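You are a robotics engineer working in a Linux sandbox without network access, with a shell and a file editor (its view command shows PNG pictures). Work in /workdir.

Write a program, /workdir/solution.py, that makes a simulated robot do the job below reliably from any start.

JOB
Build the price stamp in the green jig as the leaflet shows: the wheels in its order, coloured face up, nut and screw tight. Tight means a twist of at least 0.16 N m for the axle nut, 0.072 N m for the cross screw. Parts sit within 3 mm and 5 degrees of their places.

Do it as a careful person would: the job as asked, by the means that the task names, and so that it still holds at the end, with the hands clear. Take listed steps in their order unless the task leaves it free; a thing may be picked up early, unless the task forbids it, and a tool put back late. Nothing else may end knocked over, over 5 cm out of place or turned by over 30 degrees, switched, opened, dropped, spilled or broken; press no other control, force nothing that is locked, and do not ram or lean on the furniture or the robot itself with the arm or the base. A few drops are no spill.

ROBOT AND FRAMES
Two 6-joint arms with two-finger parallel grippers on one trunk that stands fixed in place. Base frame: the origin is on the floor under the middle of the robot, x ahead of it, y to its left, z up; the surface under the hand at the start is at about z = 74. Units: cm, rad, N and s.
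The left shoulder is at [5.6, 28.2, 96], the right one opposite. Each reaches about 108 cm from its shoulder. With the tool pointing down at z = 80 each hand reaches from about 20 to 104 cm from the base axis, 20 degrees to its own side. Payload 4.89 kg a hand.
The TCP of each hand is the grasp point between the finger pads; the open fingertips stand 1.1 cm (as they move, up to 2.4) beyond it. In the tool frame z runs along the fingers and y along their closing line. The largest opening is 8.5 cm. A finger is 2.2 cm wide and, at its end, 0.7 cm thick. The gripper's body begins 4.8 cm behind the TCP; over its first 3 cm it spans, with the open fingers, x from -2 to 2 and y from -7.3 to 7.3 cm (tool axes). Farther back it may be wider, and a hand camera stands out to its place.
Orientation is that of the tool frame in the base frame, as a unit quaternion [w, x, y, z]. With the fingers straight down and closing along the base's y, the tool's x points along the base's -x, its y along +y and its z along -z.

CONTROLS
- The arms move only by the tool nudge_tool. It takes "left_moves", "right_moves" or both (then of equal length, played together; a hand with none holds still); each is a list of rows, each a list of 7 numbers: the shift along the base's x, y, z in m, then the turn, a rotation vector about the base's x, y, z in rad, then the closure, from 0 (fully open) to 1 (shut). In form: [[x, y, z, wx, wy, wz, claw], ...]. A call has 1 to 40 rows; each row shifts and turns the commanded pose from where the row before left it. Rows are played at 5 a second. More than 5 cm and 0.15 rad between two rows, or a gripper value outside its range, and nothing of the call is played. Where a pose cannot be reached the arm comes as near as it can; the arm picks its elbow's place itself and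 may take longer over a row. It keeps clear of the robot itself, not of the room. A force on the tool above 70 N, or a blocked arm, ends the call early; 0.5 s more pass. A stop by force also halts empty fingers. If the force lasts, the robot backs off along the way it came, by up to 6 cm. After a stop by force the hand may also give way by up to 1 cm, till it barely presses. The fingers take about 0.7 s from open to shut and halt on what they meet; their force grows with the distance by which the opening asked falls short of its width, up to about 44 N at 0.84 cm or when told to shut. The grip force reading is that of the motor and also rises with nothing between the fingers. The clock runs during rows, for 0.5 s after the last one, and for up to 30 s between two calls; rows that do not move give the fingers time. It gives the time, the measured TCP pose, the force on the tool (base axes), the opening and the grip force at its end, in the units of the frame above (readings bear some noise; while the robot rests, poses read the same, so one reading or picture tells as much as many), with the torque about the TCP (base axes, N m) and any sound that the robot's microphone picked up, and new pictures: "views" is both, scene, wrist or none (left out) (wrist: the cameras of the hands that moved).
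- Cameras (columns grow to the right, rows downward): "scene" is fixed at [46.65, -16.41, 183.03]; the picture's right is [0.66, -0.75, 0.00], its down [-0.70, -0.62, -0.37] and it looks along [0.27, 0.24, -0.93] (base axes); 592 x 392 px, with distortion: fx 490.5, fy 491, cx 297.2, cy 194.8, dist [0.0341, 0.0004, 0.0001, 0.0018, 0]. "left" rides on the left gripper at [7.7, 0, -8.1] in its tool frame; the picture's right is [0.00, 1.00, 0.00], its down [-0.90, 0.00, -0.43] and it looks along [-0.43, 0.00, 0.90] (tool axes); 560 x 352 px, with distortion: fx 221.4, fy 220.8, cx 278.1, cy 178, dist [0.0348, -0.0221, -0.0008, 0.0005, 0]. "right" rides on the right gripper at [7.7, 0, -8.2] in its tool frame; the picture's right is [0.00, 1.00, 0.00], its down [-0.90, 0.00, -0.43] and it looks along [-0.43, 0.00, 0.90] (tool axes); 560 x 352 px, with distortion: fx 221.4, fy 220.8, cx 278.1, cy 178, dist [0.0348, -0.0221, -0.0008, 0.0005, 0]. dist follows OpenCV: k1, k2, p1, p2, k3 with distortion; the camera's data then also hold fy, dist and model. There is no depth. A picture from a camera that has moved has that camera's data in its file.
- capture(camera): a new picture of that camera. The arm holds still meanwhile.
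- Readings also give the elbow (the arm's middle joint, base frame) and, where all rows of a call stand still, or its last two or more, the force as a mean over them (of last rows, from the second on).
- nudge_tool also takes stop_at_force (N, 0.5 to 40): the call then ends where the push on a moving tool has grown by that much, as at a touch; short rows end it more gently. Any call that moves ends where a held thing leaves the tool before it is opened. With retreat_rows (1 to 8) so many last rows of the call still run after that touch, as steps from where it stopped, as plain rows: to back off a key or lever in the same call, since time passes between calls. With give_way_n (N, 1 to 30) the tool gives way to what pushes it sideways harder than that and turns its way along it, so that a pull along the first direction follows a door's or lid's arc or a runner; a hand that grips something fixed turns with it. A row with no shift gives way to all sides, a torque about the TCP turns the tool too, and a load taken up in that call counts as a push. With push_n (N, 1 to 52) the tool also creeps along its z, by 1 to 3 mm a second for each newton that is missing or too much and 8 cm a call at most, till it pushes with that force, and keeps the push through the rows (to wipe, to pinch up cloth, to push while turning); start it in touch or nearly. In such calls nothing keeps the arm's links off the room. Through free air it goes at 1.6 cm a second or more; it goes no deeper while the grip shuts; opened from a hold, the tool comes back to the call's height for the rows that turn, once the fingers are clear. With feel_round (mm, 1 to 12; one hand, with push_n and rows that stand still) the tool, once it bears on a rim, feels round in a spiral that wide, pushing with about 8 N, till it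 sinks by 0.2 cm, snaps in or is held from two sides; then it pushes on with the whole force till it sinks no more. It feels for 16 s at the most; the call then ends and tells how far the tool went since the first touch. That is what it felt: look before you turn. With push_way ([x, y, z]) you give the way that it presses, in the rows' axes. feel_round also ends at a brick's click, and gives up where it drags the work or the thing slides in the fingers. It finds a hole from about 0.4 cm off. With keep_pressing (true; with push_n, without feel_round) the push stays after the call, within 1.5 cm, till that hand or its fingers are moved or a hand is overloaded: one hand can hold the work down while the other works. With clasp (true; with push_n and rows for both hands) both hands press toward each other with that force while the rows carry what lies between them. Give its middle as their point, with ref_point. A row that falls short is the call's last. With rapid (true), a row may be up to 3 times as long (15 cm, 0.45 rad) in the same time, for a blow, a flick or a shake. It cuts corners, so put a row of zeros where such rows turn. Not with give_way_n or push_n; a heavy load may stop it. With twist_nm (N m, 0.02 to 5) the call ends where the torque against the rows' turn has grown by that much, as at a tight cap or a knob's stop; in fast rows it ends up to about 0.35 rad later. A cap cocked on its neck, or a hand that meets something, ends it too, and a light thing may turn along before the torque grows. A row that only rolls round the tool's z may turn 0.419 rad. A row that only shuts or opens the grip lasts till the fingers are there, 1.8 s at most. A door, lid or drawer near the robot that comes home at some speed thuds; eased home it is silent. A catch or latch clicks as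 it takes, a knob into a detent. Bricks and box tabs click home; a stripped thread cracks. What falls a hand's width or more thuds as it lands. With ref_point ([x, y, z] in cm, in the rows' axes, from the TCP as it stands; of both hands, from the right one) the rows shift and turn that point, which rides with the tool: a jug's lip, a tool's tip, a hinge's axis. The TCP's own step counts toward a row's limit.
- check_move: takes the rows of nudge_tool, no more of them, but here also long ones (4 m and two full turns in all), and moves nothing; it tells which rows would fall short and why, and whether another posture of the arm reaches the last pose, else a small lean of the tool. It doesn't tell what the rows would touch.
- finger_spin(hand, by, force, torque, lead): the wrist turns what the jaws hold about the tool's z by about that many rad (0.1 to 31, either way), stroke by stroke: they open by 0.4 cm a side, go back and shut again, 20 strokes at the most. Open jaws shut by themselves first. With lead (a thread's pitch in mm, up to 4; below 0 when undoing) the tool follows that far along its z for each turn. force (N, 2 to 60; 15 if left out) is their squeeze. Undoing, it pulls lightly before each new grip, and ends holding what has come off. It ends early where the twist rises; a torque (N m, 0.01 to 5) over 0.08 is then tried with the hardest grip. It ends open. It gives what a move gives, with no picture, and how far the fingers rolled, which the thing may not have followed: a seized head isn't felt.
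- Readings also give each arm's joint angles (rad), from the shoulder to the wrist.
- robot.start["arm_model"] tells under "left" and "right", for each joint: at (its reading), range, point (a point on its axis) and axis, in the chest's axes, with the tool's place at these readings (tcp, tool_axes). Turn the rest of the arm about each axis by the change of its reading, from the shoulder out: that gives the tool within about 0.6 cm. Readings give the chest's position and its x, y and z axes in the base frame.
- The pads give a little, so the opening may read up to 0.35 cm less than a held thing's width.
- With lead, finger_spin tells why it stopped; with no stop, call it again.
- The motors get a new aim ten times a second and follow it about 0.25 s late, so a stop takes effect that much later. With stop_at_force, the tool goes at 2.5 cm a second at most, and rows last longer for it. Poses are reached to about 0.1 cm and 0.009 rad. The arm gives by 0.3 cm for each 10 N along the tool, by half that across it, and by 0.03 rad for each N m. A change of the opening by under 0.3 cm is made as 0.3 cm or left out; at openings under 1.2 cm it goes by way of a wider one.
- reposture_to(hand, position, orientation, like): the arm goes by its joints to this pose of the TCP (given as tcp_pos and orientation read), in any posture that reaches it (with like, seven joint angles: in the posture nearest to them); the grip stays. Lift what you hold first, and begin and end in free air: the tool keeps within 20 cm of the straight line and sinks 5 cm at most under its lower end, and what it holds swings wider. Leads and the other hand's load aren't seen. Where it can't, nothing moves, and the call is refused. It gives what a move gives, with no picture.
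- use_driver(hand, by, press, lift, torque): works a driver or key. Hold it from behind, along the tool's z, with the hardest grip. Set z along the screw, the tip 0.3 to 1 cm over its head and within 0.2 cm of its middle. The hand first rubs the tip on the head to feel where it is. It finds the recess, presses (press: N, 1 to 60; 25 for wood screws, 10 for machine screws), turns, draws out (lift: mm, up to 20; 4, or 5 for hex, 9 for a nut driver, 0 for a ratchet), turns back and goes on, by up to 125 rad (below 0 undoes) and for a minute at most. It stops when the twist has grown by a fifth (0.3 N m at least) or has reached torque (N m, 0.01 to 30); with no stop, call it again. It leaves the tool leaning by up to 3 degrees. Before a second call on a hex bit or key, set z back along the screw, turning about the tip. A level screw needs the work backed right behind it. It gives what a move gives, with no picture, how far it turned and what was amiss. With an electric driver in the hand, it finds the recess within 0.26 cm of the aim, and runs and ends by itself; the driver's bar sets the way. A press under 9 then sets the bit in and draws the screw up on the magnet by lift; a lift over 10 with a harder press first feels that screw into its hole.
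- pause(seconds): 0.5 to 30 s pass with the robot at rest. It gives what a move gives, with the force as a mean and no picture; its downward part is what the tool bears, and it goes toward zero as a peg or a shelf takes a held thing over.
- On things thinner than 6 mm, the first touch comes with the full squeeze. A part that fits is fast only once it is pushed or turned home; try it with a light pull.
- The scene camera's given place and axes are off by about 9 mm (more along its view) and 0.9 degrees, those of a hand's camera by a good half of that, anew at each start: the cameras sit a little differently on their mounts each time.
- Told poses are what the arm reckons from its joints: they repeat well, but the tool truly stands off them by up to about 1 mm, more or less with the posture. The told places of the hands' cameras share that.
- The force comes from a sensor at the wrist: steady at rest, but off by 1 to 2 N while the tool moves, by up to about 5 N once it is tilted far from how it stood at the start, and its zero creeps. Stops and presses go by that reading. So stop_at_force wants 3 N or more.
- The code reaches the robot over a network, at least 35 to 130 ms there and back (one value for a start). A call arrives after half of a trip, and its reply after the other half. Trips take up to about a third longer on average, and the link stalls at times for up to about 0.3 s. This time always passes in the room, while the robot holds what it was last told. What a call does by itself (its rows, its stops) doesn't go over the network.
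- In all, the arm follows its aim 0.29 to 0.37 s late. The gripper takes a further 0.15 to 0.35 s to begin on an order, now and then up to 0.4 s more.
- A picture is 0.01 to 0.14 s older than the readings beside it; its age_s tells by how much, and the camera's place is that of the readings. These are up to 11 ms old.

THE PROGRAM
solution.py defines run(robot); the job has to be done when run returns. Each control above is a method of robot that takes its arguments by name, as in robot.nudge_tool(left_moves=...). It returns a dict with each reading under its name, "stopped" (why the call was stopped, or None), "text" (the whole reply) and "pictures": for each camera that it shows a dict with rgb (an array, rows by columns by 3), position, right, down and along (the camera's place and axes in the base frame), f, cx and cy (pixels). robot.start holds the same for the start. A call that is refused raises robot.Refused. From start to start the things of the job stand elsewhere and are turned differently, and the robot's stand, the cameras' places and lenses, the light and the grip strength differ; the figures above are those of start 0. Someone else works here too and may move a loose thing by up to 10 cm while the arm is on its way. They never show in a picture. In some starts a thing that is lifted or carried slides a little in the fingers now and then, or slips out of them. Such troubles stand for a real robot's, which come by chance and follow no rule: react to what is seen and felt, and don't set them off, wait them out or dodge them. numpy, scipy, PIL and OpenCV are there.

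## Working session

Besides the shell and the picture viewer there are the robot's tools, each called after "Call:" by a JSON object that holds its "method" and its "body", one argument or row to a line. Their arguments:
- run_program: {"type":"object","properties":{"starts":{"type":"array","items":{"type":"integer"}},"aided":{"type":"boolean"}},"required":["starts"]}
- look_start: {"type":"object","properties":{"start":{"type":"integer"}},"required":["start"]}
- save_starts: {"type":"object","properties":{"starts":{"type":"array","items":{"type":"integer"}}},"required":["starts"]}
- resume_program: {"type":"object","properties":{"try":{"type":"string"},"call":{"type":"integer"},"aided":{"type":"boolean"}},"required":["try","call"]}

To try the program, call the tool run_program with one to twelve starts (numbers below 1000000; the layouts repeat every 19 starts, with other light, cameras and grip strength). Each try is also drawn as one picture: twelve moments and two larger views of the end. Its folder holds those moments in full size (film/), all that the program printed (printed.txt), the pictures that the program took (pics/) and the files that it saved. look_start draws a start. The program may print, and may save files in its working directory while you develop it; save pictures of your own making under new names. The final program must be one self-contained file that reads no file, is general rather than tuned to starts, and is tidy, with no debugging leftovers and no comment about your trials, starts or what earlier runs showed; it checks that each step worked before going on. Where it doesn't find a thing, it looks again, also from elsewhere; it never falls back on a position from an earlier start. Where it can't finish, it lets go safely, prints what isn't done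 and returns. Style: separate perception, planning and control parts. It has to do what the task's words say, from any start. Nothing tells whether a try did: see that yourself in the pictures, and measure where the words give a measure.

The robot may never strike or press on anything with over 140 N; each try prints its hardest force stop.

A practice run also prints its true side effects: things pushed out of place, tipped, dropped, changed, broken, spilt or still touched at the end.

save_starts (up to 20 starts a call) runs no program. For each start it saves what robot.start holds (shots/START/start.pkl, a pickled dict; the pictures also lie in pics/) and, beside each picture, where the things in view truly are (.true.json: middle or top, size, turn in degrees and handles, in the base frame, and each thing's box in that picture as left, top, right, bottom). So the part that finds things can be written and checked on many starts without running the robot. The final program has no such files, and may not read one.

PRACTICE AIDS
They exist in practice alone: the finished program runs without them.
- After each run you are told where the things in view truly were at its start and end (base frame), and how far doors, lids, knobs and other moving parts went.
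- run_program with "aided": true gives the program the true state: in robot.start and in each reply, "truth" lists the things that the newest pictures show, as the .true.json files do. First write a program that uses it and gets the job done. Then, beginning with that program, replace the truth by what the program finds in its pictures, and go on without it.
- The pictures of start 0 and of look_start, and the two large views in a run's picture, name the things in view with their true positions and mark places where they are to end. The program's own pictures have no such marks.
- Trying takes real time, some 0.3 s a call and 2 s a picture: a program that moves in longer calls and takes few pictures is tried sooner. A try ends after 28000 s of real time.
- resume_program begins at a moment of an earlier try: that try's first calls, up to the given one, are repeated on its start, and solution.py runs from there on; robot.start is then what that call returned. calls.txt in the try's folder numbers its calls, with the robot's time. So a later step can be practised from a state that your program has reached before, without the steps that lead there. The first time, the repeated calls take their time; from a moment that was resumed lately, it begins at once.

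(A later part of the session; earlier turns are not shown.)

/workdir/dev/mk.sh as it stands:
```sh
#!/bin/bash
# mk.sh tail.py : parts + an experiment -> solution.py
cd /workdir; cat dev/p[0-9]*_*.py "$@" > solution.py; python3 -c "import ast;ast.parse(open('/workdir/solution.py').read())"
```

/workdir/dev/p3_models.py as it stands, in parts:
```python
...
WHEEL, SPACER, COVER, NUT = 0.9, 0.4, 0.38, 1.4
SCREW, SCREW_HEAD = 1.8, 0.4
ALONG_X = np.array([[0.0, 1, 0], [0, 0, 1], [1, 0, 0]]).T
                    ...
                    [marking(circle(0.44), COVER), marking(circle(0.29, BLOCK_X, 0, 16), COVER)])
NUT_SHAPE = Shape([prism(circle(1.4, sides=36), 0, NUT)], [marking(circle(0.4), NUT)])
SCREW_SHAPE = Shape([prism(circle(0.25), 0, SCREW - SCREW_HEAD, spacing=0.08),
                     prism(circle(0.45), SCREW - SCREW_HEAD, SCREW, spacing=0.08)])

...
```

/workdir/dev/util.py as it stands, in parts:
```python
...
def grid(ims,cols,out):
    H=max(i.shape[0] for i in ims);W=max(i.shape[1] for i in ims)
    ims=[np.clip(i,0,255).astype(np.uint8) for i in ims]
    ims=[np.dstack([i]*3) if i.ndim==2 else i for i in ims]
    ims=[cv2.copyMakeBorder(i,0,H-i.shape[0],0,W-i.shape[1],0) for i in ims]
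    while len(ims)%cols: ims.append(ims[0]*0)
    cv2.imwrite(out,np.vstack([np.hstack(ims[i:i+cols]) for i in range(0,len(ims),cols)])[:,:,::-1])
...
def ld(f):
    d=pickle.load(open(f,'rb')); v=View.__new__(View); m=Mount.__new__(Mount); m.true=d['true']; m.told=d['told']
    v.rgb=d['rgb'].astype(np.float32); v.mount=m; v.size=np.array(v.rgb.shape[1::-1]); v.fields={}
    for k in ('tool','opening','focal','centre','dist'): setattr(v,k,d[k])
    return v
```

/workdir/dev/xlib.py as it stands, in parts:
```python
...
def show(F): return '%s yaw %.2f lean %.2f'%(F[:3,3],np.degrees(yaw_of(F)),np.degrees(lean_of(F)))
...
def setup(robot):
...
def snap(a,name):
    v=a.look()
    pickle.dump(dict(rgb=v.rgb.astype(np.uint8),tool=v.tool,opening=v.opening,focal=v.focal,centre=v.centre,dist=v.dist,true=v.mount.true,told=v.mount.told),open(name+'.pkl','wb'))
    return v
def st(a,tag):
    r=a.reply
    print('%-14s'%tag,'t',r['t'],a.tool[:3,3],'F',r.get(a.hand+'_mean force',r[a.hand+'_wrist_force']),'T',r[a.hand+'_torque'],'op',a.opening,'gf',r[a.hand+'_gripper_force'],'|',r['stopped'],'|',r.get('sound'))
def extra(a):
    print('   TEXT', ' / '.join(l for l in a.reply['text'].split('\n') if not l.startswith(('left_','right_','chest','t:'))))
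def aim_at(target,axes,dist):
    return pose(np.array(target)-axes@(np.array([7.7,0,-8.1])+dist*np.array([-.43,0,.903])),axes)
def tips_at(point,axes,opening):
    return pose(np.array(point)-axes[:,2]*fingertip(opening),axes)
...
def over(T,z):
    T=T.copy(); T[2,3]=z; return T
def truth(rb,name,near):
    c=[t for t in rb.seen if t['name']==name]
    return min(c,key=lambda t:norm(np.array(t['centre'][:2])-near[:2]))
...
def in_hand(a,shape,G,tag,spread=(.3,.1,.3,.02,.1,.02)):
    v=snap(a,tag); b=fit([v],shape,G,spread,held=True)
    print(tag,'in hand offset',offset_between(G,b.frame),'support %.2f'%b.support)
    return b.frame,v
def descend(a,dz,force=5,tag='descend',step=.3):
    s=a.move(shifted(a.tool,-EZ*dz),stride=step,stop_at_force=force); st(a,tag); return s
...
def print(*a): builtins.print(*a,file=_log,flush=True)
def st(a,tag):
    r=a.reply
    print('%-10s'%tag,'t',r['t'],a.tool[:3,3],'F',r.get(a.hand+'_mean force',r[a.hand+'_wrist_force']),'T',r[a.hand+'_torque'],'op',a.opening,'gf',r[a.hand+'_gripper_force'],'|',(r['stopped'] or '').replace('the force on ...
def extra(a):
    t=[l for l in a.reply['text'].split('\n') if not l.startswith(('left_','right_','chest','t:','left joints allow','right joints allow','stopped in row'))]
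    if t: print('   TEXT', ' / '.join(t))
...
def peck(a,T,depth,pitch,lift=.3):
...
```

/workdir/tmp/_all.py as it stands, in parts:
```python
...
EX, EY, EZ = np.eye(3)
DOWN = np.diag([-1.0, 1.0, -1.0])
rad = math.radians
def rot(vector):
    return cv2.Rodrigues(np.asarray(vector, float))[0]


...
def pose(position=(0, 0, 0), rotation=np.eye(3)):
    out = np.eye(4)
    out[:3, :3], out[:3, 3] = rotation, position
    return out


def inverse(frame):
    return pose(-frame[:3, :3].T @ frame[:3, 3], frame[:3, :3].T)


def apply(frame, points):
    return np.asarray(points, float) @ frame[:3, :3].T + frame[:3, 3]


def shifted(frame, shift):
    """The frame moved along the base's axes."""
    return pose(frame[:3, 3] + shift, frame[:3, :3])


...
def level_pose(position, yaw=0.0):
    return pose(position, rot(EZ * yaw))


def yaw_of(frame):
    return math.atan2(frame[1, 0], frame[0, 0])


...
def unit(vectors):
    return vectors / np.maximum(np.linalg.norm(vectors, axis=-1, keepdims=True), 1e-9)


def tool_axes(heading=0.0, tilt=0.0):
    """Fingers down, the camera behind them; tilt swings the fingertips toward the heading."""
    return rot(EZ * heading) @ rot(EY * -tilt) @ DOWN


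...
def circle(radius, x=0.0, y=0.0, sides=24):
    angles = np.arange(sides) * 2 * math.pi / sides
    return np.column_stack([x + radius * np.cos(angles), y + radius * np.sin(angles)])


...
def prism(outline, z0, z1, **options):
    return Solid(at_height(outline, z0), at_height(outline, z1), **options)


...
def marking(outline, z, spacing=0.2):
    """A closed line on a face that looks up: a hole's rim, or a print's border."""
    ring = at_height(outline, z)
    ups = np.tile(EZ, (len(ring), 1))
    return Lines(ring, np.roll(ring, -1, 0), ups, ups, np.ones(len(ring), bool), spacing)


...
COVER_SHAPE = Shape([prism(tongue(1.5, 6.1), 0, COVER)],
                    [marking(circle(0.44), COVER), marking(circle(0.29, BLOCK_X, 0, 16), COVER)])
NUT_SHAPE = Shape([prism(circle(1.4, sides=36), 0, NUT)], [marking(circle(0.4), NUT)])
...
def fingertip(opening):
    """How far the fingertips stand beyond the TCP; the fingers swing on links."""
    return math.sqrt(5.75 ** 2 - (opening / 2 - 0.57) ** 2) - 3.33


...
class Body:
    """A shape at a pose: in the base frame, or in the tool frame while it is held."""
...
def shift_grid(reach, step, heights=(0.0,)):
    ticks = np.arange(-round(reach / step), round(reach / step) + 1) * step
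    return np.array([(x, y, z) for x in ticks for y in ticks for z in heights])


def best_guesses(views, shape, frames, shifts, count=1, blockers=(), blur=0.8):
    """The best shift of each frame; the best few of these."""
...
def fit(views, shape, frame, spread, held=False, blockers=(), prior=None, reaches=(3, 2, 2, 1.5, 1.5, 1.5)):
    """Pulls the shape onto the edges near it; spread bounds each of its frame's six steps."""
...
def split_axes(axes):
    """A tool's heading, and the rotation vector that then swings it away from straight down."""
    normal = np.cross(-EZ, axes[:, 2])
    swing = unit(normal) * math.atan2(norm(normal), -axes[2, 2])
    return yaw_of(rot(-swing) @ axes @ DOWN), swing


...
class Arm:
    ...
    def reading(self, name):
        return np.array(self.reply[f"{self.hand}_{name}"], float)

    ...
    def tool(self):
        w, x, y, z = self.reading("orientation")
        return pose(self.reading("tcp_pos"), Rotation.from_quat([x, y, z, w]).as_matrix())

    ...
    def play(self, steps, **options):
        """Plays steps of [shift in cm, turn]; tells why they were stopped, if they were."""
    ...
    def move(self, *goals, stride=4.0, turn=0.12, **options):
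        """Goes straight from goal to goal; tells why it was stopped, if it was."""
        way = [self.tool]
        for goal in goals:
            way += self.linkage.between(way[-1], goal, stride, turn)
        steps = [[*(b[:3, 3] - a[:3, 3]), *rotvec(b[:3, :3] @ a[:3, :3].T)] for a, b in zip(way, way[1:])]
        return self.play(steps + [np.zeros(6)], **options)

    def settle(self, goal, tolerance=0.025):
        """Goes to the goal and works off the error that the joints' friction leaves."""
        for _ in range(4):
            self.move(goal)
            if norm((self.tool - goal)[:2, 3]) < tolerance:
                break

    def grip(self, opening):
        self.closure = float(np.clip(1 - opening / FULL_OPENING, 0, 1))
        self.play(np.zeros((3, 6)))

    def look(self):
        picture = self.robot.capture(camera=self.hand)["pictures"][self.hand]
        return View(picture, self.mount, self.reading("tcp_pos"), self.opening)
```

View /workdir/tmp/a.png

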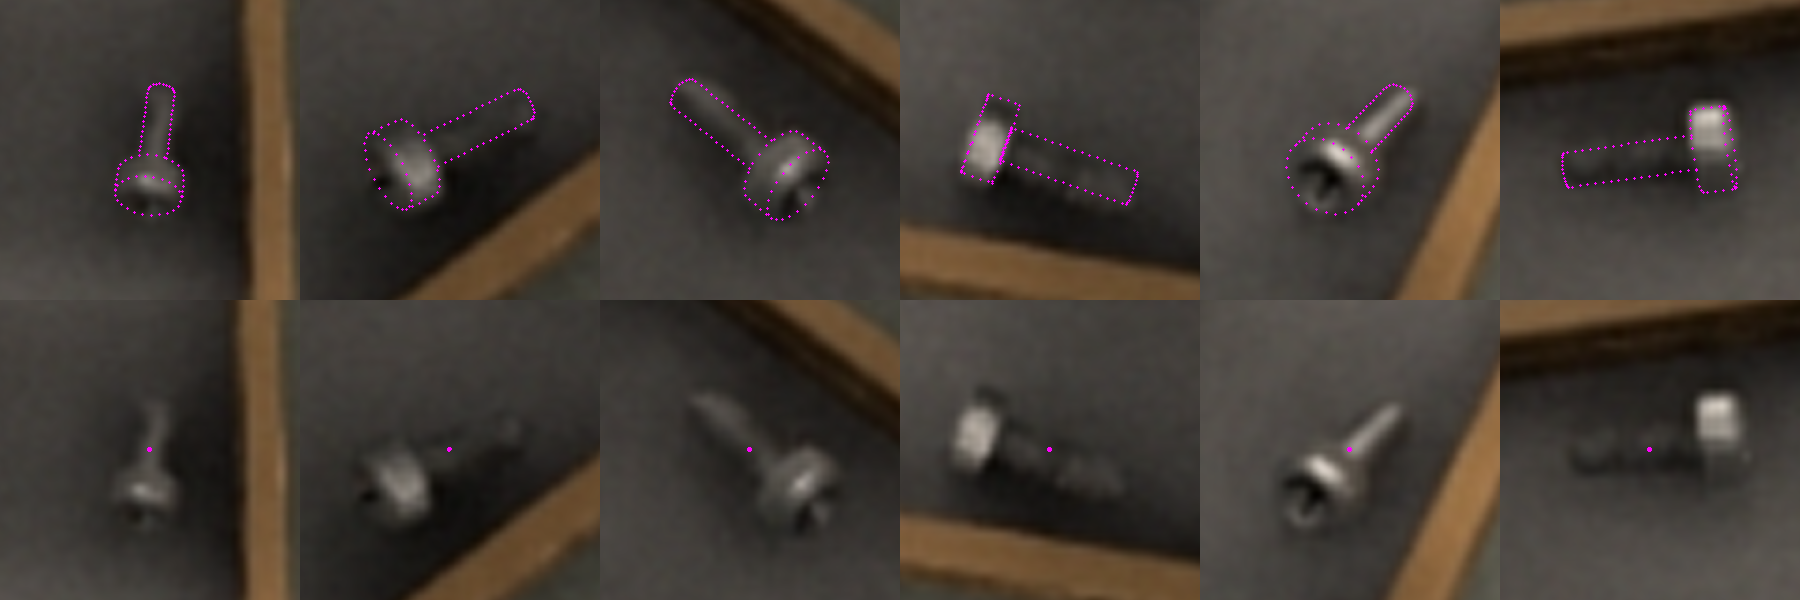

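View /workdir/tmp/b.png

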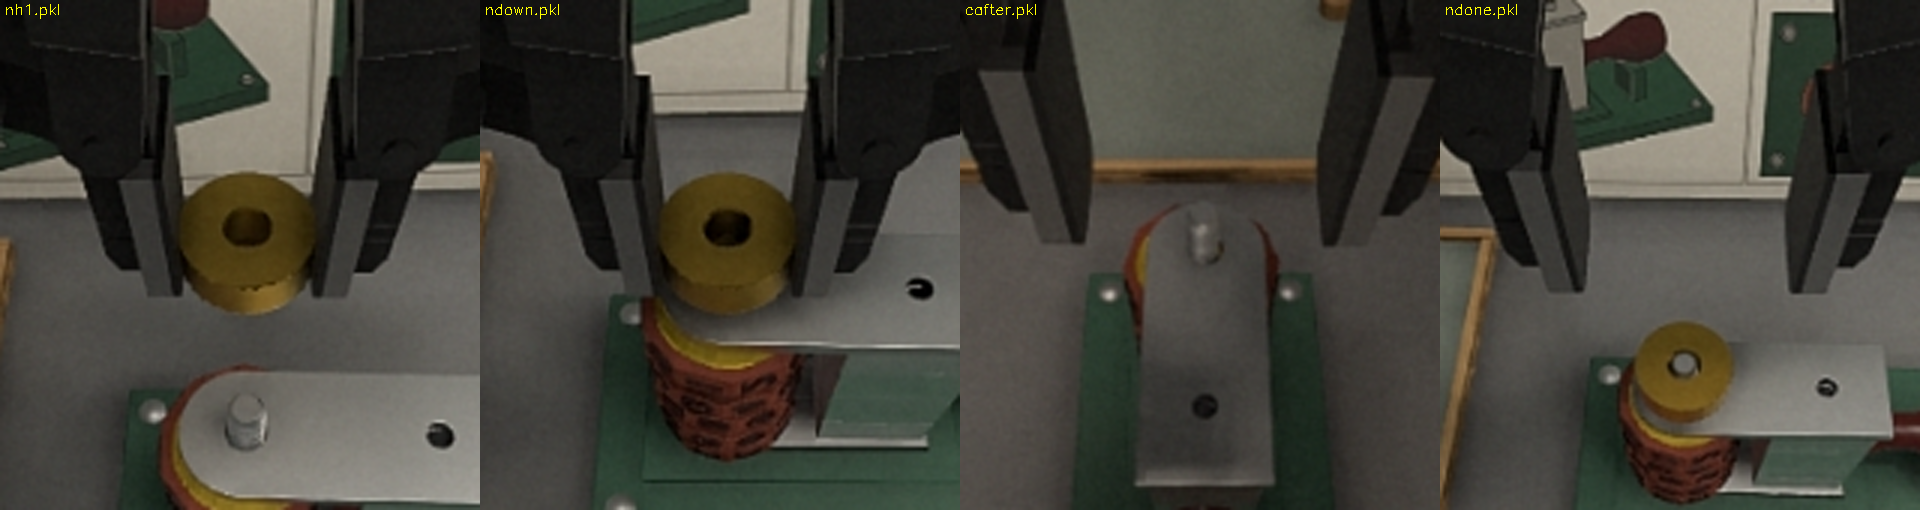

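```bash
cd /workdir; python3 - <<'EOF'
s=open('/workdir/dev/p3_models.py').read()
s=s.replace("SCREW, SCREW_HEAD = 1.8, 0.4","SCREW, SCREW_HEAD = 1.75, 0.35").replace("prism(circle(0.25), 0, SCREW","prism(circle(0.185), 0, SCREW").replace("prism(circle(0.45), SCREW -","prism(circle(0.43), SCREW -").replace("marking(circle(0.4), NUT)","marking(circle(0.47), NUT)")
open('/workdir/dev/p3_models.py','w').write(s)
EOF
cat >> dev/xlib.py <<'EOF'
def lying(p,yaw): return level_pose((p[0],p[1],74.33),yaw)@pose(rotation=rot(EY*rad(80)))@pose((0,0,-.88))
def find_screw(rb,R,p,tag):
    vs=[]
    for k,(h,t) in enumerate(((0,0),(60,0),(-60,0),(0,20))):
        A=tool_axes(rad(h),rad(t)); R.move(aim_at((p[0],p[1],74.3),A,17.5)); vs.append(snap(R,f'{tag}{k}')); tr=truth(rb,'cross screw',np.array(p)); p=tr['centre']
    F=best_guesses(vs,SCREW_SHAPE,[lying(p,rad(a)) for a in range(0,360,10)],shift_grid(.3,.05))[0]
    b=fit(vs,SCREW_SHAPE,F,(.02,.3,.3,.2,0,0),reaches=(2,1.5,1.5,1.5)); print(tr,show(b.frame),apply(b.frame,(0,0,.88)),b.support); return b.frame
EOF
cat > tmp/e6.py <<'EOF'
def run(robot):
    rb,L,R=setup(robot)
    F=find_screw(rb,R,(78.6,-8.4),'sa')
    R.grip(2.8)
    T=tips_at(apply(F,(0,0,.88))*(1,1,0)+(0,.45,74.1),tool_axes(yaw_of(F)-rad(90)),1.8)
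    R.move(over(T,86)); R.settle(shifted(T,EZ*3)); R.move(T,stride=.3,stop_at_force=4); st(R,'at grasp')
    R.grip(0); st(R,'gripped'); R.move(shifted(R.tool,EZ*5),stride=1); snap(R,'sl0')
    S=pose((61,-9,T[2,3]),T[:3,:3]); R.move(over(S,R.tool[2,3]),shifted(S,EZ*.5)); descend(R,1,force=4,step=.1); R.grip(2.8); R.move(shifted(R.tool,EZ*4))
    F=find_screw(rb,R,(61,-9.4),'sb')
    R.grip(1.4)
    c=apply(F,(0,0,0.05)); T=tips_at((c[0],c[1],74),tool_axes(yaw_of(F)+math.pi),.4)
    R.move(over(T,80)); R.settle(shifted(T,EZ*.6)); descend(R,1.2,force=4,step=.1); R.move(shifted(R.tool,EZ*.05)); st(R,'at grasp')
    R.grip(0); st(R,'gripped'); G=inverse(R.tool)@F; R.move(shifted(R.tool,EZ*5),stride=1); st(R,'lifted')
    G,v=in_hand(R,SCREW_SHAPE,G,'sh0',spread=(.03,.1,.3,.2,.01,0)); print('G',G)
    A=tool_axes(rad(-90),rad(-45)); R.move(tips_at((58,-5,86),A,.4)); st(R,'offer')
    H=R.tool@G; head=apply(H,(0,0,SCREW-SCREW_HEAD)); z=-H[:3,2]; x=-EX; x=unit(x-z*(x@z)); B=np.column_stack([x,np.cross(z,x),z]); print('head',head,B)
    L.grip(1.8)
    for k,d in enumerate((14,8,4,2)):
        T=tips_at(head-z*d,B,.9); L.move(T,stop_at_force=6) if k>1 else L.move(T); st(L,'near %d'%d); print('  err',(L.tool-T)[:3,3]); extra(L); snap(L,f'hl{k}'); snap(R,f'hr{k}')
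    r=rb.capture(camera='scene')
    T=tips_at(head,B,.9); L.settle(tips_at(head-z*.8,B,.9)); L.move(T,stride=.1,stop_at_force=4); st(L,'at head'); print('  err',(L.tool-T)[:3,3]); extra(L); snap(L,'hl5'); snap(R,'hr5')
    L.grip(0); st(L,'gripped'); extra(L); snap(L,'hl6'); snap(R,'hr6')
    R.grip(1.5); st(R,'let go'); L.reply=R.reply; L.move(L.tool@pose((0,0,-2.5)),stride=.5); st(L,'back'); snap(L,'hl7'); snap(R,'hr7')
EOF
dev/mk.sh dev/xlib.py tmp/e6.py
```

```text
(no output)
```

Call:
{"method": "resume_program", "body": {
  "try": "010_start0",
  "call": 471,
  "aided": true
}}

```text
start 0: the program ran to its end; ended at 1004 s after 69 calls; force stops 0; side effects: price screw is still touched; picture: runs/011_start0/film.png
truly, at the start (base frame, cm): axle plate middle [66.3, 1.4, 78.2], turned 71.0 degrees; handle block middle [78.2, -40.8, 76.5], turned 143.0 degrees; cover plate middle [72.3, -16.0, 75.5], turned -90.0 degrees; type wheel middle [54.4, 20.3, 74.4], turned -22.0 degrees; spacer middle [86.4, 39.2, 75.5], turned -90.0 degrees; type wheel middle [86.4, 13.9, 74.4], turned -33.0 degrees; spacer middle [86.4, 33.4, 75.5], turned -90.0 degrees; type wheel middle [64.8, 10.4, 74.4], turned -62.0 degrees; spacer middle [86.4, 27.6, 75.5], turned -90.0 degrees; type wheel middle [75.6, 25.6, 74.9], turned 166.0 degrees; spacer middle [86.4, 21.8, 75.5], turned -90.0 degrees; type wheel middle [77.1, 38.5, 74.9], turned -127.0 degrees; axle nut middle [98.8, -22.4, 74.7], turned 62.0 degrees; cross screw middle [78.6, -8.4, 74.3], turned -65.0 degrees; stubby screwdriver middle [72.3, -27.5, 76.1], turned -90.0 degrees; frame tray middle [78.8, -22.5, 75.1], turned -90.0 degrees
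truly, at the end (base frame, cm): axle plate middle [79.8, 6.2, 79.2], turned -89.0 degrees; handle block middle [79.9, 1.0, 78.5], turned -89.0 degrees; cover plate middle [79.8, 6.2, 81.8], turned -89.0 degrees; type wheel middle [79.8, 8.5, 75.8], turned -89.0 degrees; type wheel middle [79.8, 8.5, 78.4], turned -118.0 degrees; type wheel middle [79.8, 8.5, 77.1], turned -159.0 degrees; type wheel middle [79.8, 8.5, 79.7], turned 53.0 degrees; type wheel middle [79.8, 8.4, 81.0], turned 129.0 degrees; axle nut middle [79.8, 8.5, 82.7], turned 76.0 degrees; cross screw middle [57.9, -3.4, 88.8], turned -127.0 degrees; stubby screwdriver middle [72.3, -27.5, 76.1], turned -90.0 degrees; frame tray middle [78.8, -22.5, 75.1], turned -90.0 degrees; type wheel tray middle [78.8, 30.5, 74.8], turned -90.0 degrees
```

```bash
cd /workdir; D=$(ls -d runs/* | tail -1); cat $D/log.txt | cut -c1-420; tail -1 $D/calls.txt | tr '\n' ';'
```

```text
{'name': 'cross screw', 'centre': [78.6, -8.4, 74.3], 'size': [0.9, 0.9, 1.8], 'yaw': -65.0, 'tilt': 80, 'foot_top_z': [73.6, 75.1]} [79.482 -8.47  74.156] yaw 170.00 lean 80.02 [78.622 -8.367 74.309] 0.7244750261306763
at grasp   t 933.1 [78.64 -7.89 76.53] F [-0.3, -0.3, 0.3] T [0.02, -0.03, -0.03] op 2.77 gf 0.1 | 
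gripped    t 935.0 [78.64 -7.9  76.53] F [-0.67, -0.12, 0.44] T [0.03, -0.12, -0.02] op 1.79 gf 43.8 | 
descend    t 941.7 [60.96 -8.97 76.52] F [-0.8, 0.0, 2.0] T [-0.01, -0.12, 0.0] op 1.79 gf 43.4 | stopped in row 9 (right hand): TOUCH
{'name': 'cross screw', 'centre': [60.9, -9.5, 74.3], 'size': [0.9, 0.9, 1.8], 'yaw': -66.0, 'tilt': 80, 'foot_top_z': [73.6, 75.1]} [61.693 -9.765 74.157] yaw 170.00 lean 80.03 [60.855 -9.544 74.31 ] 0.683077871799469
descend    t 970.0 [61.62 -9.76 76.39] F [-0.4, 0.0, 1.1] T [-0.04, -0.06, -0.01] op 1.37 gf 0.1 | stopped in row 9 (right hand): TOUCH
at grasp   t 971.1 [61.62 -9.76 76.39] F [-0.4, 0.2, 0.7] T [-0.06, -0.06, -0.02] op 1.37 gf 0.0 | 
gripped    t 973.1 [61.62 -9.76 76.39] F [-0.49, 0.15, 0.61] T [-0.04, -0.06, -0.01] op 0.42 gf 39.5 | 
lifted     t 975.1 [61.63 -9.81 81.45] F [-0.2, 0.1, -0.3] T [-0.03, -0.03, -0.03] op 0.42 gf 39.5 | 
sh0 in hand offset [ 0.    -0.068 -0.017 -0.124 -0.007 -0.   ] support 0.69
G [[ 0.178 -0.042  0.983 -0.099]
 [ 0.002 -0.999 -0.043  0.079]
 [ 0.984  0.01  -0.178  2.236]
 [ 0.     0.     0.     1.   ]]
offer      t 979.9 [58.07 -6.75 87.69] F [-1.1, -0.3, 1.4] T [-0.11, -0.11, -0.15] op 0.42 gf 39.6 | 
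head [58.095 -4.44  87.197] [[-0.999 -0.     0.04 ]
 [-0.023  0.824 -0.566]
 [-0.033 -0.566 -0.823]]
near 14    t 984.4 [ 57.46   4.85 100.71] F [-1.6, -0.9, -0.2] T [0.12, -0.18, 0.17] op 1.79 gf 0.0 | 
  err [ 0.027 -0.003 -0.006]
near 8     t 986.0 [57.69  1.43 95.74] F [-1.5, -0.9, 0.1] T [0.15, -0.18, 0.16] op 1.79 gf 0.0 | 
  err [ 0.015 -0.027 -0.036]
near 4     t 988.7 [57.86 -0.76 92.49] F [-1.5, -1.2, 0.2] T [0.18, -0.17, 0.17] op 1.79 gf 0.1 | 
  err [0.024 0.047 0.008]
near 2     t 990.6 [57.87 -2.   90.84] F [-1.4, -0.9, -0.1] T [0.13, -0.17, 0.17] op 1.79 gf 0.0 | 
  err [-0.047 -0.061  0.004]
at head    t 998.0 [58.02 -2.98 89.25] F [-1.8, -0.2, 1.2] T [0.06, -0.19, 0.17] op 1.79 gf 0.4 | 
  err [0.022 0.091 0.061]
gripped    t 1000.1 [58.05 -3.03 89.26] F [-1.14, -0.17, 1.14] T [0.07, -0.27, 0.21] op 0.87 gf 44.0 | 
let go     t 1002.1 [58.06 -6.75 87.68] F [-1.65, -0.81, 0.88] T [-0.1, -0.19, -0.22] op 1.48 gf 0.0 | 
back       t 1004.0 [57.93 -1.7  91.22] F [-1.3, -1.3, -0.6] T [0.13, -0.17, 0.14] op 0.87 gf 44.0 | 
540 1004.2 s capture;
```

```bash
cd /workdir; D=runs/011_start0; python3 - <<'EOF'
exec(open('/workdir/dev/util.py').read())
D='runs/011_start0/'
def g(n,c=None,k=1):
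    im=ld(D+n+'.pkl').rgb
    im=(im/255)**.6*280
    if c: im=cv2.resize(im[c[1]:c[3],c[0]:c[2]],None,fx=k,fy=k,interpolation=cv2.INTER_CUBIC)
    return im[::-1,::-1]
c=(210,170,350,258)
grid([g('hl0'),g('hl1'),g('hr0'),g('hl3'),g('hr3'),g('hr5'),g('sh0',c,4),g('hl5',c,4),g('hl7',c,4)],3,'tmp/a.png')
EOF
```

```text
(no output)
```

View /workdir/tmp/a.png

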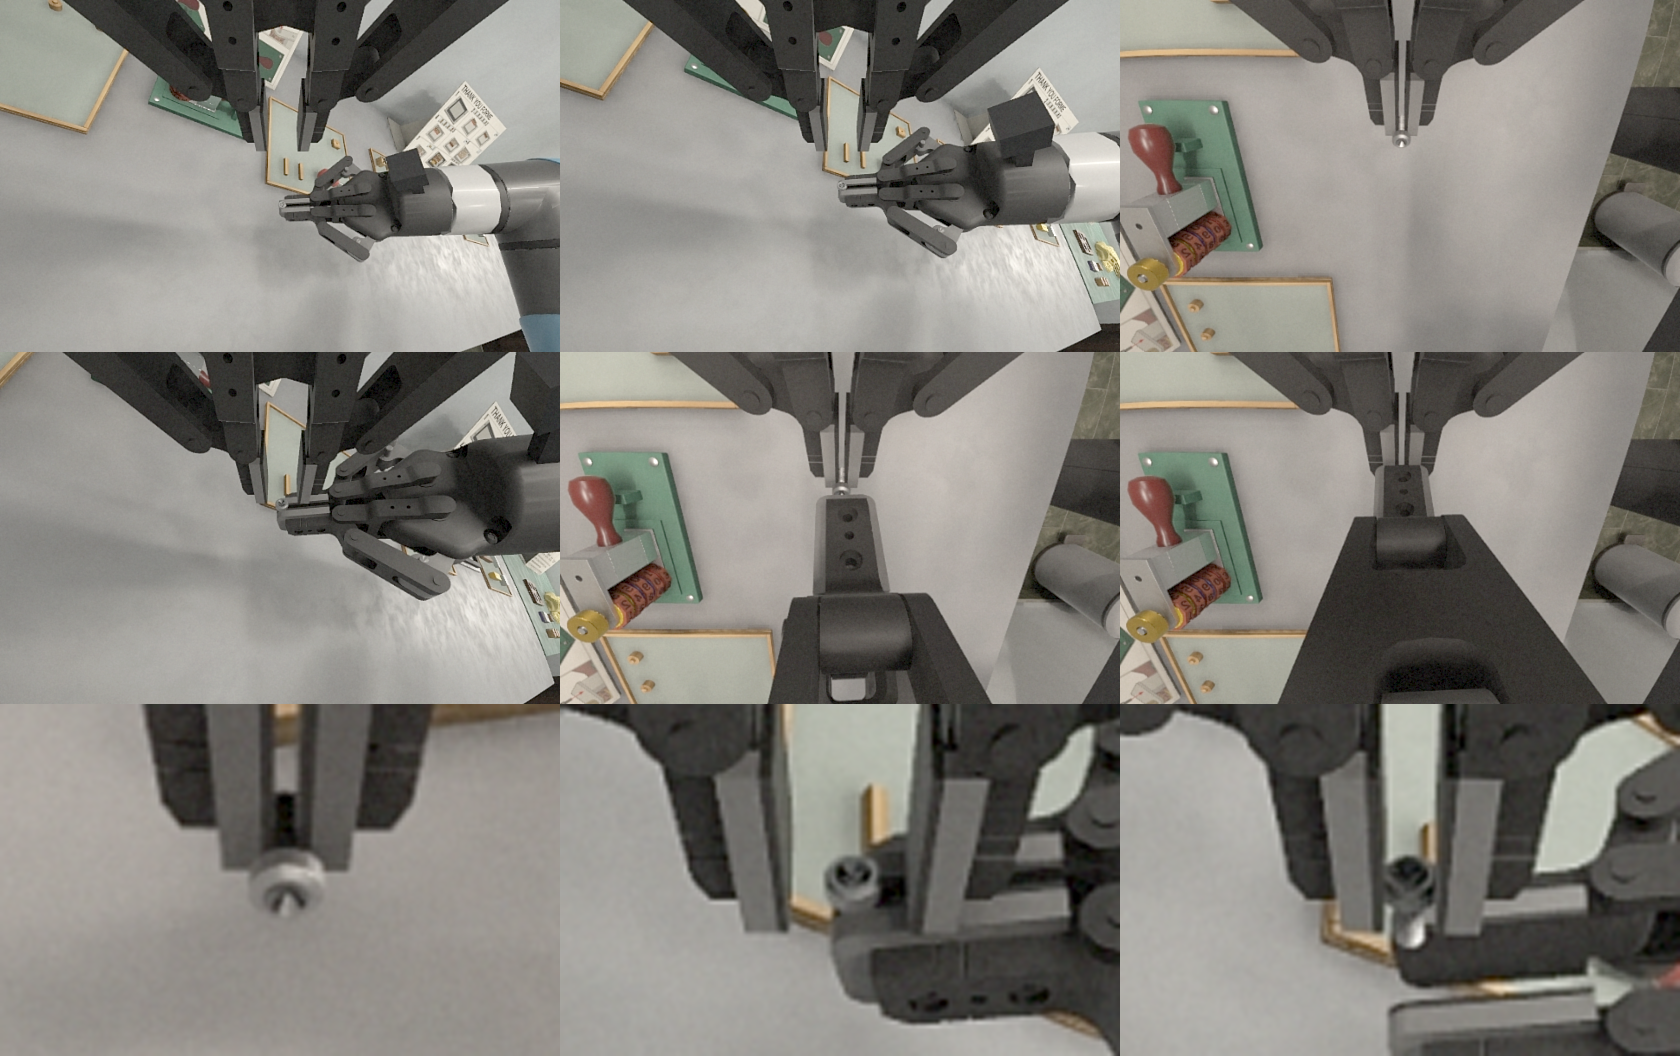

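```bash
cd /workdir; cat > tmp/e7.py <<'EOF'
def twist(L,by,nm):
    t0=L.reading('torque')[2]
    s=L.play([[0,0,0,0,0,-.02]]*int(by/.02),twist_nm=nm); st(L,'twist'); extra(L); print('   t0',t0,'yaw',np.degrees(split_axes(L.tool[:3,:3])[0]))
    L.reply=L.robot.pause(seconds=.5); st(L,'   pause')
def run(robot):
    rb,L,R=setup(robot)
    L.closure=1.0
    L.move(L.tool@pose((0,0,-6))); R.move(R.tool@pose((0,0,-6)),pose((60,-42,100),DOWN))
    G=pose((0,0,fingertip(.87)+SCREW-SCREW_HEAD),np.diag([1.,-1,-1]))
    A=tool_axes(0)
    def at(p): return pose(np.array(p)-A@G[:3,3],A)
    C=level_pose((79.8,8.5,81.57),rad(-89))
    hole=apply(C,(4.3,0,.38))
    L.move(over(at(hole),90)); L.settle(at(hole+(1.5,0,.6)))
    G,v=in_hand(L,SCREW_SHAPE,G,'sh1',spread=(.2,.1,.05,.1,.02,0)); print(G)
    b=fit([v],COVER_SHAPE,C,(.3,.3,.01,0,0,.03),blockers=[Body(SCREW_SHAPE,v.tool@G),Body(NUT_SHAPE,C@pose((0,0,.4)))]); print('cover',show(b.frame),b.support)
    hole=apply(b.frame,(4.3,0,.38))
    peck(L,at(hole),.6,.1); snap(L,'sd0')
    descend(L,1.5,force=4,step=.1); print('   at',(L.tool@G)[:3,3]-hole); snap(L,'sd1'); print(truth(rb,'cross screw',hole))
    for k in range(6):
        L.reply=rb.finger_spin(hand='left',by=16.0,force=20,torque=.1,lead=.7); st(L,'spin'); extra(L); print('yaw',np.degrees(split_axes(L.tool[:3,:3])[0])); snap(L,f'sspin{k}'); print(truth(rb,'cross screw',hole))
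        if L.reply['stopped']: break
    L.grip(0); st(L,'gripped')
    for nm in (.08,.12,.2,.3,.4): twist(L,.6,nm); snap(L,'x'); print(truth(rb,'cross screw',hole))
EOF
dev/mk.sh dev/xlib.py tmp/e7.py
```

```text
(no output)
```

Call:
{"method": "resume_program", "body": {
  "try": "011_start0",
  "call": 540,
  "aided": true
}}

```text
start 0: the program ran to its end; ended at 1245 s after 46 calls; force stops 0; side effects: price screw is still touched; picture: runs/012_start0/film.png
truly, at the start (base frame, cm): axle plate middle [66.3, 1.4, 78.2], turned 71.0 degrees; handle block middle [78.2, -40.8, 76.5], turned 143.0 degrees; cover plate middle [72.3, -16.0, 75.5], turned -90.0 degrees; type wheel middle [54.4, 20.3, 74.4], turned -22.0 degrees; spacer middle [86.4, 39.2, 75.5], turned -90.0 degrees; type wheel middle [86.4, 13.9, 74.4], turned -33.0 degrees; spacer middle [86.4, 33.4, 75.5], turned -90.0 degrees; type wheel middle [64.8, 10.4, 74.4], turned -62.0 degrees; spacer middle [86.4, 27.6, 75.5], turned -90.0 degrees; type wheel middle [75.6, 25.6, 74.9], turned 166.0 degrees; spacer middle [86.4, 21.8, 75.5], turned -90.0 degrees; type wheel middle [77.1, 38.5, 74.9], turned -127.0 degrees; axle nut middle [98.8, -22.4, 74.7], turned 62.0 degrees; cross screw middle [78.6, -8.4, 74.3], turned -65.0 degrees; stubby screwdriver middle [72.3, -27.5, 76.1], turned -90.0 degrees; frame tray middle [78.8, -22.5, 75.1], turned -90.0 degrees
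truly, at the end (base frame, cm): axle plate middle [79.8, 6.2, 79.2], turned -91.0 degrees; handle block middle [79.5, 1.1, 78.5], turned -95.0 degrees; cover plate middle [79.8, 6.2, 81.8], turned -92.0 degrees; type wheel middle [79.8, 8.5, 75.8], turned -91.0 degrees; type wheel middle [79.9, 8.5, 78.4], turned -119.0 degrees; type wheel middle [79.8, 8.5, 77.1], turned -160.0 degrees; type wheel middle [79.8, 8.5, 79.7], turned 51.0 degrees; type wheel middle [79.8, 8.6, 81.0], turned 129.0 degrees; axle nut middle [79.8, 8.5, 82.7], turned 74.0 degrees; cross screw middle [79.8, 4.2, 81.5], turned -160.0 degrees; price stamp leaflet middle [102.5, 10.3, 87.3], turned -88.0 degrees; type wheel tray middle [78.8, 30.5, 74.8], turned -90.0 degrees; frame tray middle [78.8, -22.5, 75.1], turned -90.0 degrees; letter s block middle [72.0, -52.9, 75.7], turned -94.0 degrees; stubby screwdriver middle [72.3, -27.5, 76.1], turned -90.0 degrees; letter y block middle [72.0, -58.3, 75.7], turned -90.0 degrees
```

```bash
cd /workdir; D=$(ls -d runs/* | tail -1); cat $D/log.txt | cut -c1-250; tail -36 $D/calls.txt | tr '\n' ';'
```

```text
sh1 in hand offset [-0.006 -0.014  0.009 -0.021 -0.033  0.   ] support 0.64
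[[ 0.999  0.    -0.033 -0.006]
 [-0.    -1.    -0.021  0.014]
 [-0.033  0.021 -0.999  3.809]
 [ 0.     0.     0.     1.   ]]
cover [79.736  8.515 81.573] yaw -88.39 lean 0.00 0.856399416923523
peck0      t 1018.5 [79.87  4.21 85.43] F [-0.1, -1.4, 0.9] T [0.19, -0.03, 0.03] op 0.87 gf 44.0 | stopped in row 11 (left hand): TOUCH
     off [ 0.019  0.007 -0.332]
peck1      t 1024.7 [79.85  4.31 85.44] F [-0.4, -1.2, 1.3] T [0.16, -0.08, 0.02] op 0.87 gf 43.4 | stopped in row 11 (left hand): TOUCH
     off [-0.001  0.107 -0.322]
peck2      t 1035.2 [79.86  4.15 85.45] F [-0.5, -1.2, 1.2] T [0.15, -0.09, 0.03] op 0.87 gf 43.8 | stopped in row 11 (left hand): TOUCH
     off [ 0.009 -0.053 -0.312]
peck3      t 1040.5 [79.95  4.23 85.16] F [-0.6, -1.3, 0.3] T [0.17, -0.08, 0.03] op 0.87 gf 43.3 | 
     off [ 0.099  0.027 -0.602]
descend    t 1042.3 [79.91  4.23 84.94] F [-0.4, -1.5, 1.4] T [0.23, -0.07, 0.02] op 0.87 gf 43.8 | stopped in row 6 (left hand): TOUCH
   at [ 0.067  0.02  -0.822]
{'name': 'cross screw', 'centre': [79.8, 4.2, 82.0], 'size': [0.9, 0.9, 1.8], 'yaw': -122.0, 'tilt': 1, 'foot_top_z': [81.1, 82.9]}
spin       t 1107.2 [79.85  4.24 84.84] F [-0.21, -1.19, 0.22] T [0.2, 0.01, 0.02] op 1.48 gf 0.0 | 
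   TEXT fingers rolled: 16.005 / strokes: 7
yaw -16.43841849779812
{'name': 'cross screw', 'centre': [79.8, 4.2, 81.8], 'size': [0.9, 0.9, 1.8], 'yaw': 44.0, 'tilt': 0, 'foot_top_z': [80.9, 82.7]}
spin       t 1166.9 [79.86  4.22 84.52] F [-0.8, -0.88, 0.54] T [0.13, -0.1, 0.02] op 1.44 gf 0.1 | 
   TEXT fingers rolled: 15.184 / strokes: 6
yaw -166.33265531246545
{'name': 'cross screw', 'centre': [79.8, 4.2, 81.6], 'size': [0.9, 0.9, 1.8], 'yaw': -107.0, 'tilt': 0, 'foot_top_z': [80.7, 82.5]}
spin       t 1212.6 [79.86  4.2  84.45] F [-0.2, -1.23, -0.05] T [0.19, -0.01, 0.02] op 1.44 gf 0.0 | the twist at the wrist rose to the torque asked for
   TEXT fingers rolled: 6.65 / strokes: 5 / stopped: the twist at the wrist rose to the torque asked for
yaw -36.72493686418685
{'name': 'cross screw', 'centre': [79.8, 4.2, 81.5], 'size': [0.9, 0.9, 1.8], 'yaw': -150.0, 'tilt': 0, 'foot_top_z': [80.6, 82.4]}
gripped    t 1214.6 [79.86  4.2  84.45] F [-0.29, -1.24, 0.08] T [0.13, -0.02, 0.01] op 0.87 gf 43.8 | 
twist      t 1215.9 [79.85  4.21 84.45] F [-0.3, -1.6, 0.2] T [0.21, -0.05, 0.01] op 0.87 gf 43.3 | stopped in row 4 (left hand): the torque grew by the amount asked; the commanded pose is now the measured one
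   t0 0.01 yaw -38.536829935845425
   pause   t 1217.0 [79.85  4.21 84.45] F [-0.38, -1.31, 0.18] T [0.18, -0.03, 0.03] op 0.87 gf 43.9 | 
{'name': 'cross screw', 'centre': [79.8, 4.2, 81.5], 'size': [0.9, 0.9, 1.8], 'yaw': -151.0, 'tilt': 0, 'foot_top_z': [80.6, 82.4]}
twist      t 1218.2 [79.85  4.2  84.45] F [-0.6, -1.0, 0.0] T [0.11, -0.08, 0.0] op 0.87 gf 43.7 | stopped in row 4 (left hand): the torque grew by the amount asked; the commanded pose is now the measured one
   t0 0.03 yaw -39.87809583361903
   pause   t 1219.3 [79.85  4.2  84.45] F [-0.38, -1.08, 0.23] T [0.11, -0.03, 0.01] op 0.87 gf 43.4 | 
{'name': 'cross screw', 'centre': [79.8, 4.2, 81.5], 'size': [0.9, 0.9, 1.8], 'yaw': -151.0, 'tilt': 0, 'foot_top_z': [80.6, 82.4]}
twist      t 1227.7 [79.83  4.19 84.44] F [-0.2, -1.1, 0.2] T [0.14, -0.03, 0.09] op 0.87 gf 43.5 | 
   t0 0.01 yaw -74.15224063371238
   pause   t 1228.8 [79.83  4.19 84.44] F [-0.17, -1.0, 0.45] T [0.12, -0.02, 0.06] op 0.87 gf 44.1 | 
{'name': 'cross screw', 'centre': [79.8, 4.2, 81.5], 'size': [0.9, 0.9, 1.8], 'yaw': -156.0, 'tilt': 0, 'foot_top_z': [80.6, 82.4]}
twist      t 1235.6 [79.82  4.21 84.43] F [-0.3, -0.5, -0.1] T [0.08, -0.05, 0.1] op 0.87 gf 43.8 | 
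   t0 0.06 yaw -108.39178818220186
   pause   t 1236.7 [79.82  4.21 84.43] F [-0.26, -0.68, 0.03] T [0.09, -0.04, 0.08] op 0.87 gf 43.7 | 
{'name': 'cross screw', 'centre': [79.8, 4.2, 81.5], 'size': [0.9, 0.9, 1.8], 'yaw': -158.0, 'tilt': 0, 'foot_top_z': [80.6, 82.4]}
twist      t 1243.5 [79.82  4.18 84.42] F [-0.6, -0.8, 0.2] T [0.15, -0.07, 0.1] op 0.87 gf 44.1 | 
   t0 0.08 yaw -143.02134734818864
   pause   t 1244.6 [79.82  4.18 84.42] F [-0.6, -0.52, 0.15] T [0.09, -0.01, 0.06] op 0.87 gf 44.0 | 
{'name': 'cross screw', 'centre': [79.8, 4.2, 81.5], 'size': [0.9, 0.9, 1.8], 'yaw': -160.0, 'tilt': 0, 'foot_top_z': [80.6, 82.4]}
551 1022.0 s nudge_tool;552 1024.7 s nudge_tool;553 1025.8 s nudge_tool;554 1027.0 s nudge_tool;555 1029.1 s nudge_tool;556 1031.2 s nudge_tool;557 1032.3 s nudge_tool;558 1035.2 s nudge_tool;559 1036.3 s nudge_tool;560 1037.5 s nudge_tool;561 1040.5 s nudge_tool;562 1040.5 s capture;563 1042.3 s nudge_tool;564 1042.4 s capture;565 1107.2 s finger_spin;566 1107.3 s capture;567 1166.9 s finger_spin;568 1166.9 s capture;569 1212.6 s finger_spin;570 1212.7 s capture;571 1214.6 s nudge_tool;572 1215.9 s nudge_tool;573 1217.0 s pause;574 1217.0 s capture;575 1218.2 s nudge_tool;576 1219.3 s pause;577 1219.4 s capture;578 1227.7 s nudge_tool;579 1228.8 s pause;580 1228.9 s capture;581 1235.6 s nudge_tool;582 1236.7 s pause;583 1236.8 s capture;584 1243.5 s nudge_tool;585 1244.6 s pause;586 1244.7 s capture;
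```

```bash
cd /workdir; cat > tmp/e8.py <<'EOF'
def tz(L,n=4):
    o=[]
    for _ in range(n):
        L.reply=L.robot.pause(seconds=.5); o.append(L.reading('torque')[2])
    return np.array(o)
def state(rb,L,tag):
    t0=L.reading('torque')[2]; t=tz(L); L.look()
    y={k:truth(rb,k,np.array((80,4))) ['yaw'] for k in ('cross screw','handle block','cover plate','axle plate')}
    print(tag,'hand %.1f'%np.degrees(split_axes(L.tool[:3,:3])[0]),'Tz',t0,t,'op',L.opening,L.reading('gripper_force'),list(y.values()))
def run(robot):
    rb,L,R=setup(robot)
    state(rb,L,'open')
    L.grip(0); state(rb,L,'shut')
    for k in range(14):
        L.play([[0,0,0,0,0,-.035 if k<8 else -.15]]); state(rb,L,'cw')
    L.grip(1.5); state(rb,L,'open'); L.grip(0); state(rb,L,'shut')
    for k in range(14):
        L.play([[0,0,0,0,0,.035 if k<8 else .15]]); state(rb,L,'ccw')
    L.grip(1.5); state(rb,L,'open')
EOF
dev/mk.sh dev/xlib.py tmp/e8.py
```

```text
(no output)
```

Call:
{"method": "resume_program", "body": {
  "try": "012_start0",
  "call": 569,
  "aided": true
}}

```text
start 0: the program ran to its end; ended at 1391 s after 199 calls; force stops 0; side effects: none; picture: runs/013_start0/film.png
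truly, at the start (base frame, cm): axle plate middle [66.3, 1.4, 78.2], turned 71.0 degrees; handle block middle [78.2, -40.8, 76.5], turned 143.0 degrees; cover plate middle [72.3, -16.0, 75.5], turned -90.0 degrees; type wheel middle [54.4, 20.3, 74.4], turned -22.0 degrees; spacer middle [86.4, 39.2, 75.5], turned -90.0 degrees; type wheel middle [86.4, 13.9, 74.4], turned -33.0 degrees; spacer middle [86.4, 33.4, 75.5], turned -90.0 degrees; type wheel middle [64.8, 10.4, 74.4], turned -62.0 degrees; spacer middle [86.4, 27.6, 75.5], turned -90.0 degrees; type wheel middle [75.6, 25.6, 74.9], turned 166.0 degrees; spacer middle [86.4, 21.8, 75.5], turned -90.0 degrees; type wheel middle [77.1, 38.5, 74.9], turned -127.0 degrees; axle nut middle [98.8, -22.4, 74.7], turned 62.0 degrees; cross screw middle [78.6, -8.4, 74.3], turned -65.0 degrees; stubby screwdriver middle [72.3, -27.5, 76.1], turned -90.0 degrees; frame tray middle [78.8, -22.5, 75.1], turned -90.0 degrees
truly, at the end (base frame, cm): axle plate middle [79.8, 6.2, 79.2], turned -89.0 degrees; handle block middle [79.8, 1.0, 78.5], turned -91.0 degrees; cover plate middle [79.8, 6.2, 81.8], turned -89.0 degrees; type wheel middle [79.8, 8.5, 75.8], turned -89.0 degrees; type wheel middle [79.8, 8.5, 78.4], turned -117.0 degrees; type wheel middle [79.8, 8.5, 77.1], turned -159.0 degrees; type wheel middle [79.7, 8.6, 79.7], turned 53.0 degrees; type wheel middle [79.8, 8.6, 81.0], turned 130.0 degrees; axle nut middle [79.8, 8.5, 82.7], turned 76.0 degrees; cross screw middle [79.8, 4.2, 81.5], turned -103.0 degrees; price stamp leaflet middle [102.5, 10.3, 87.3], turned -88.0 degrees; type wheel tray middle [78.8, 30.5, 74.8], turned -90.0 degrees; frame tray middle [78.8, -22.5, 75.1], turned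 -90.0 degrees; letter s block middle [72.0, -52.9, 75.7], turned -94.0 degrees; stubby screwdriver middle [72.3, -27.5, 76.1], turned -90.0 degrees; letter y block middle [72.0, -58.3, 75.7], turned -90.0 degrees
```

```bash
cd /workdir; D=$(ls -d runs/* | tail -1); cat $D/log.txt | cut -c1-250
```

```text
open hand -36.7 Tz 0.02 [0.01 0.02 0.03 0.02] op 1.44 0.0 [-150.0, -93.0, -90.0, -91.0]
shut hand -36.7 Tz 0.02 [0.01 0.01 0.03 0.03] op 0.87 43.3 [-150.0, -93.0, -90.0, -91.0]
cw hand -38.5 Tz 0.12 [0.07 0.05 0.05 0.06] op 0.87 43.7 [-152.0, -95.0, -92.0, -91.0]
cw hand -40.5 Tz 0.11 [0.07 0.07 0.06 0.06] op 0.87 44.3 [-152.0, -95.0, -92.0, -91.0]
cw hand -42.5 Tz 0.12 [0.09 0.04 0.06 0.06] op 0.87 44.3 [-153.0, -95.0, -92.0, -91.0]
cw hand -44.4 Tz 0.12 [0.09 0.05 0.04 0.06] op 0.87 44.3 [-154.0, -95.0, -92.0, -91.0]
cw hand -46.5 Tz 0.11 [0.06 0.04 0.07 0.05] op 0.87 43.8 [-154.0, -95.0, -92.0, -91.0]
cw hand -48.5 Tz 0.11 [0.08 0.05 0.05 0.05] op 0.87 44.0 [-155.0, -95.0, -92.0, -91.0]
cw hand -50.4 Tz 0.1 [0.07 0.06 0.05 0.05] op 0.87 44.2 [-155.0, -95.0, -92.0, -91.0]
cw hand -52.4 Tz 0.1 [0.06 0.05 0.04 0.05] op 0.87 43.1 [-156.0, -95.0, -92.0, -91.0]
cw hand -61.0 Tz 0.11 [0.06 0.06 0.05 0.04] op 0.87 43.4 [-156.0, -95.0, -92.0, -91.0]
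cw hand -69.8 Tz 0.12 [0.06 0.03 0.05 0.04] op 0.87 44.3 [-157.0, -95.0, -92.0, -91.0]
cw hand -78.2 Tz 0.09 [0.06 0.05 0.04 0.04] op 0.87 44.3 [-157.0, -95.0, -92.0, -91.0]
cw hand -87.1 Tz 0.05 [0.04 0.03 0.03 0.03] op 0.87 43.9 [-157.0, -95.0, -92.0, -91.0]
cw hand -95.4 Tz 0.12 [0.08 0.07 0.07 0.07] op 0.87 43.6 [-157.0, -95.0, -92.0, -91.0]
cw hand -104.1 Tz 0.16 [0.08 0.07 0.07 0.07] op 0.87 43.8 [-158.0, -95.0, -92.0, -91.0]
open hand -104.1 Tz 0.02 [0.02 0.02 0.01 0.02] op 1.52 0.0 [-158.0, -94.0, -91.0, -91.0]
shut hand -104.0 Tz 0.04 [0.05 0.04 0.05 0.05] op 0.87 43.3 [-158.0, -95.0, -92.0, -91.0]
ccw hand -102.3 Tz -0.01 [0.01 0.01 0.03 0.03] op 0.87 43.9 [-157.0, -93.0, -90.0, -91.0]
ccw hand -100.2 Tz -0.01 [0.01 0.01 0.02 0.01] op 0.87 44.0 [-156.0, -93.0, -90.0, -91.0]
ccw hand -98.2 Tz -0.03 [0.   0.   0.01 0.01] op 0.87 43.7 [-156.0, -93.0, -90.0, -91.0]
ccw hand -96.1 Tz -0.03 [0.   0.01 0.   0.01] op 0.87 43.6 [-156.0, -93.0, -90.0, -90.0]
ccw hand -94.1 Tz -0.03 [ 0.   -0.01  0.    0.  ] op 0.87 43.9 [-155.0, -92.0, -89.0, -90.0]
ccw hand -92.1 Tz -0.05 [-0.03 -0.02  0.    0.  ] op 0.87 43.7 [-154.0, -92.0, -89.0, -90.0]
ccw hand -90.2 Tz -0.06 [-0.03 -0.02  0.   -0.01] op 0.87 43.4 [-153.0, -92.0, -89.0, -90.0]
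ccw hand -88.2 Tz -0.05 [-0.03 -0.02  0.   -0.01] op 0.87 43.9 [-152.0, -92.0, -89.0, -90.0]
ccw hand -79.6 Tz -0.07 [-0.02 -0.02 -0.02 -0.01] op 0.87 43.7 [-145.0, -91.0, -89.0, -90.0]
ccw hand -71.0 Tz -0.05 [-0.02 -0.03 -0.03 -0.02] op 0.87 43.9 [-137.0, -91.0, -89.0, -90.0]
ccw hand -62.6 Tz -0.03 [-0.03  0.    0.   -0.01] op 0.87 43.5 [-129.0, -91.0, -89.0, -89.0]
ccw hand -53.9 Tz -0.01 [-0.01  0.   -0.01 -0.01] op 0.87 43.4 [-120.0, -91.0, -89.0, -89.0]
ccw hand -45.1 Tz -0.02 [ 0.    0.   -0.01 -0.01] op 0.87 43.8 [-111.0, -91.0, -89.0, -89.0]
ccw hand -36.5 Tz 0.0 [0.02 0.   0.   0.01] op 0.87 43.9 [-103.0, -91.0, -89.0, -89.0]
open hand -36.5 Tz 0.0 [0.01 0.01 0.01 0.01] op 1.56 0.1 [-103.0, -91.0, -89.0, -89.0]
```

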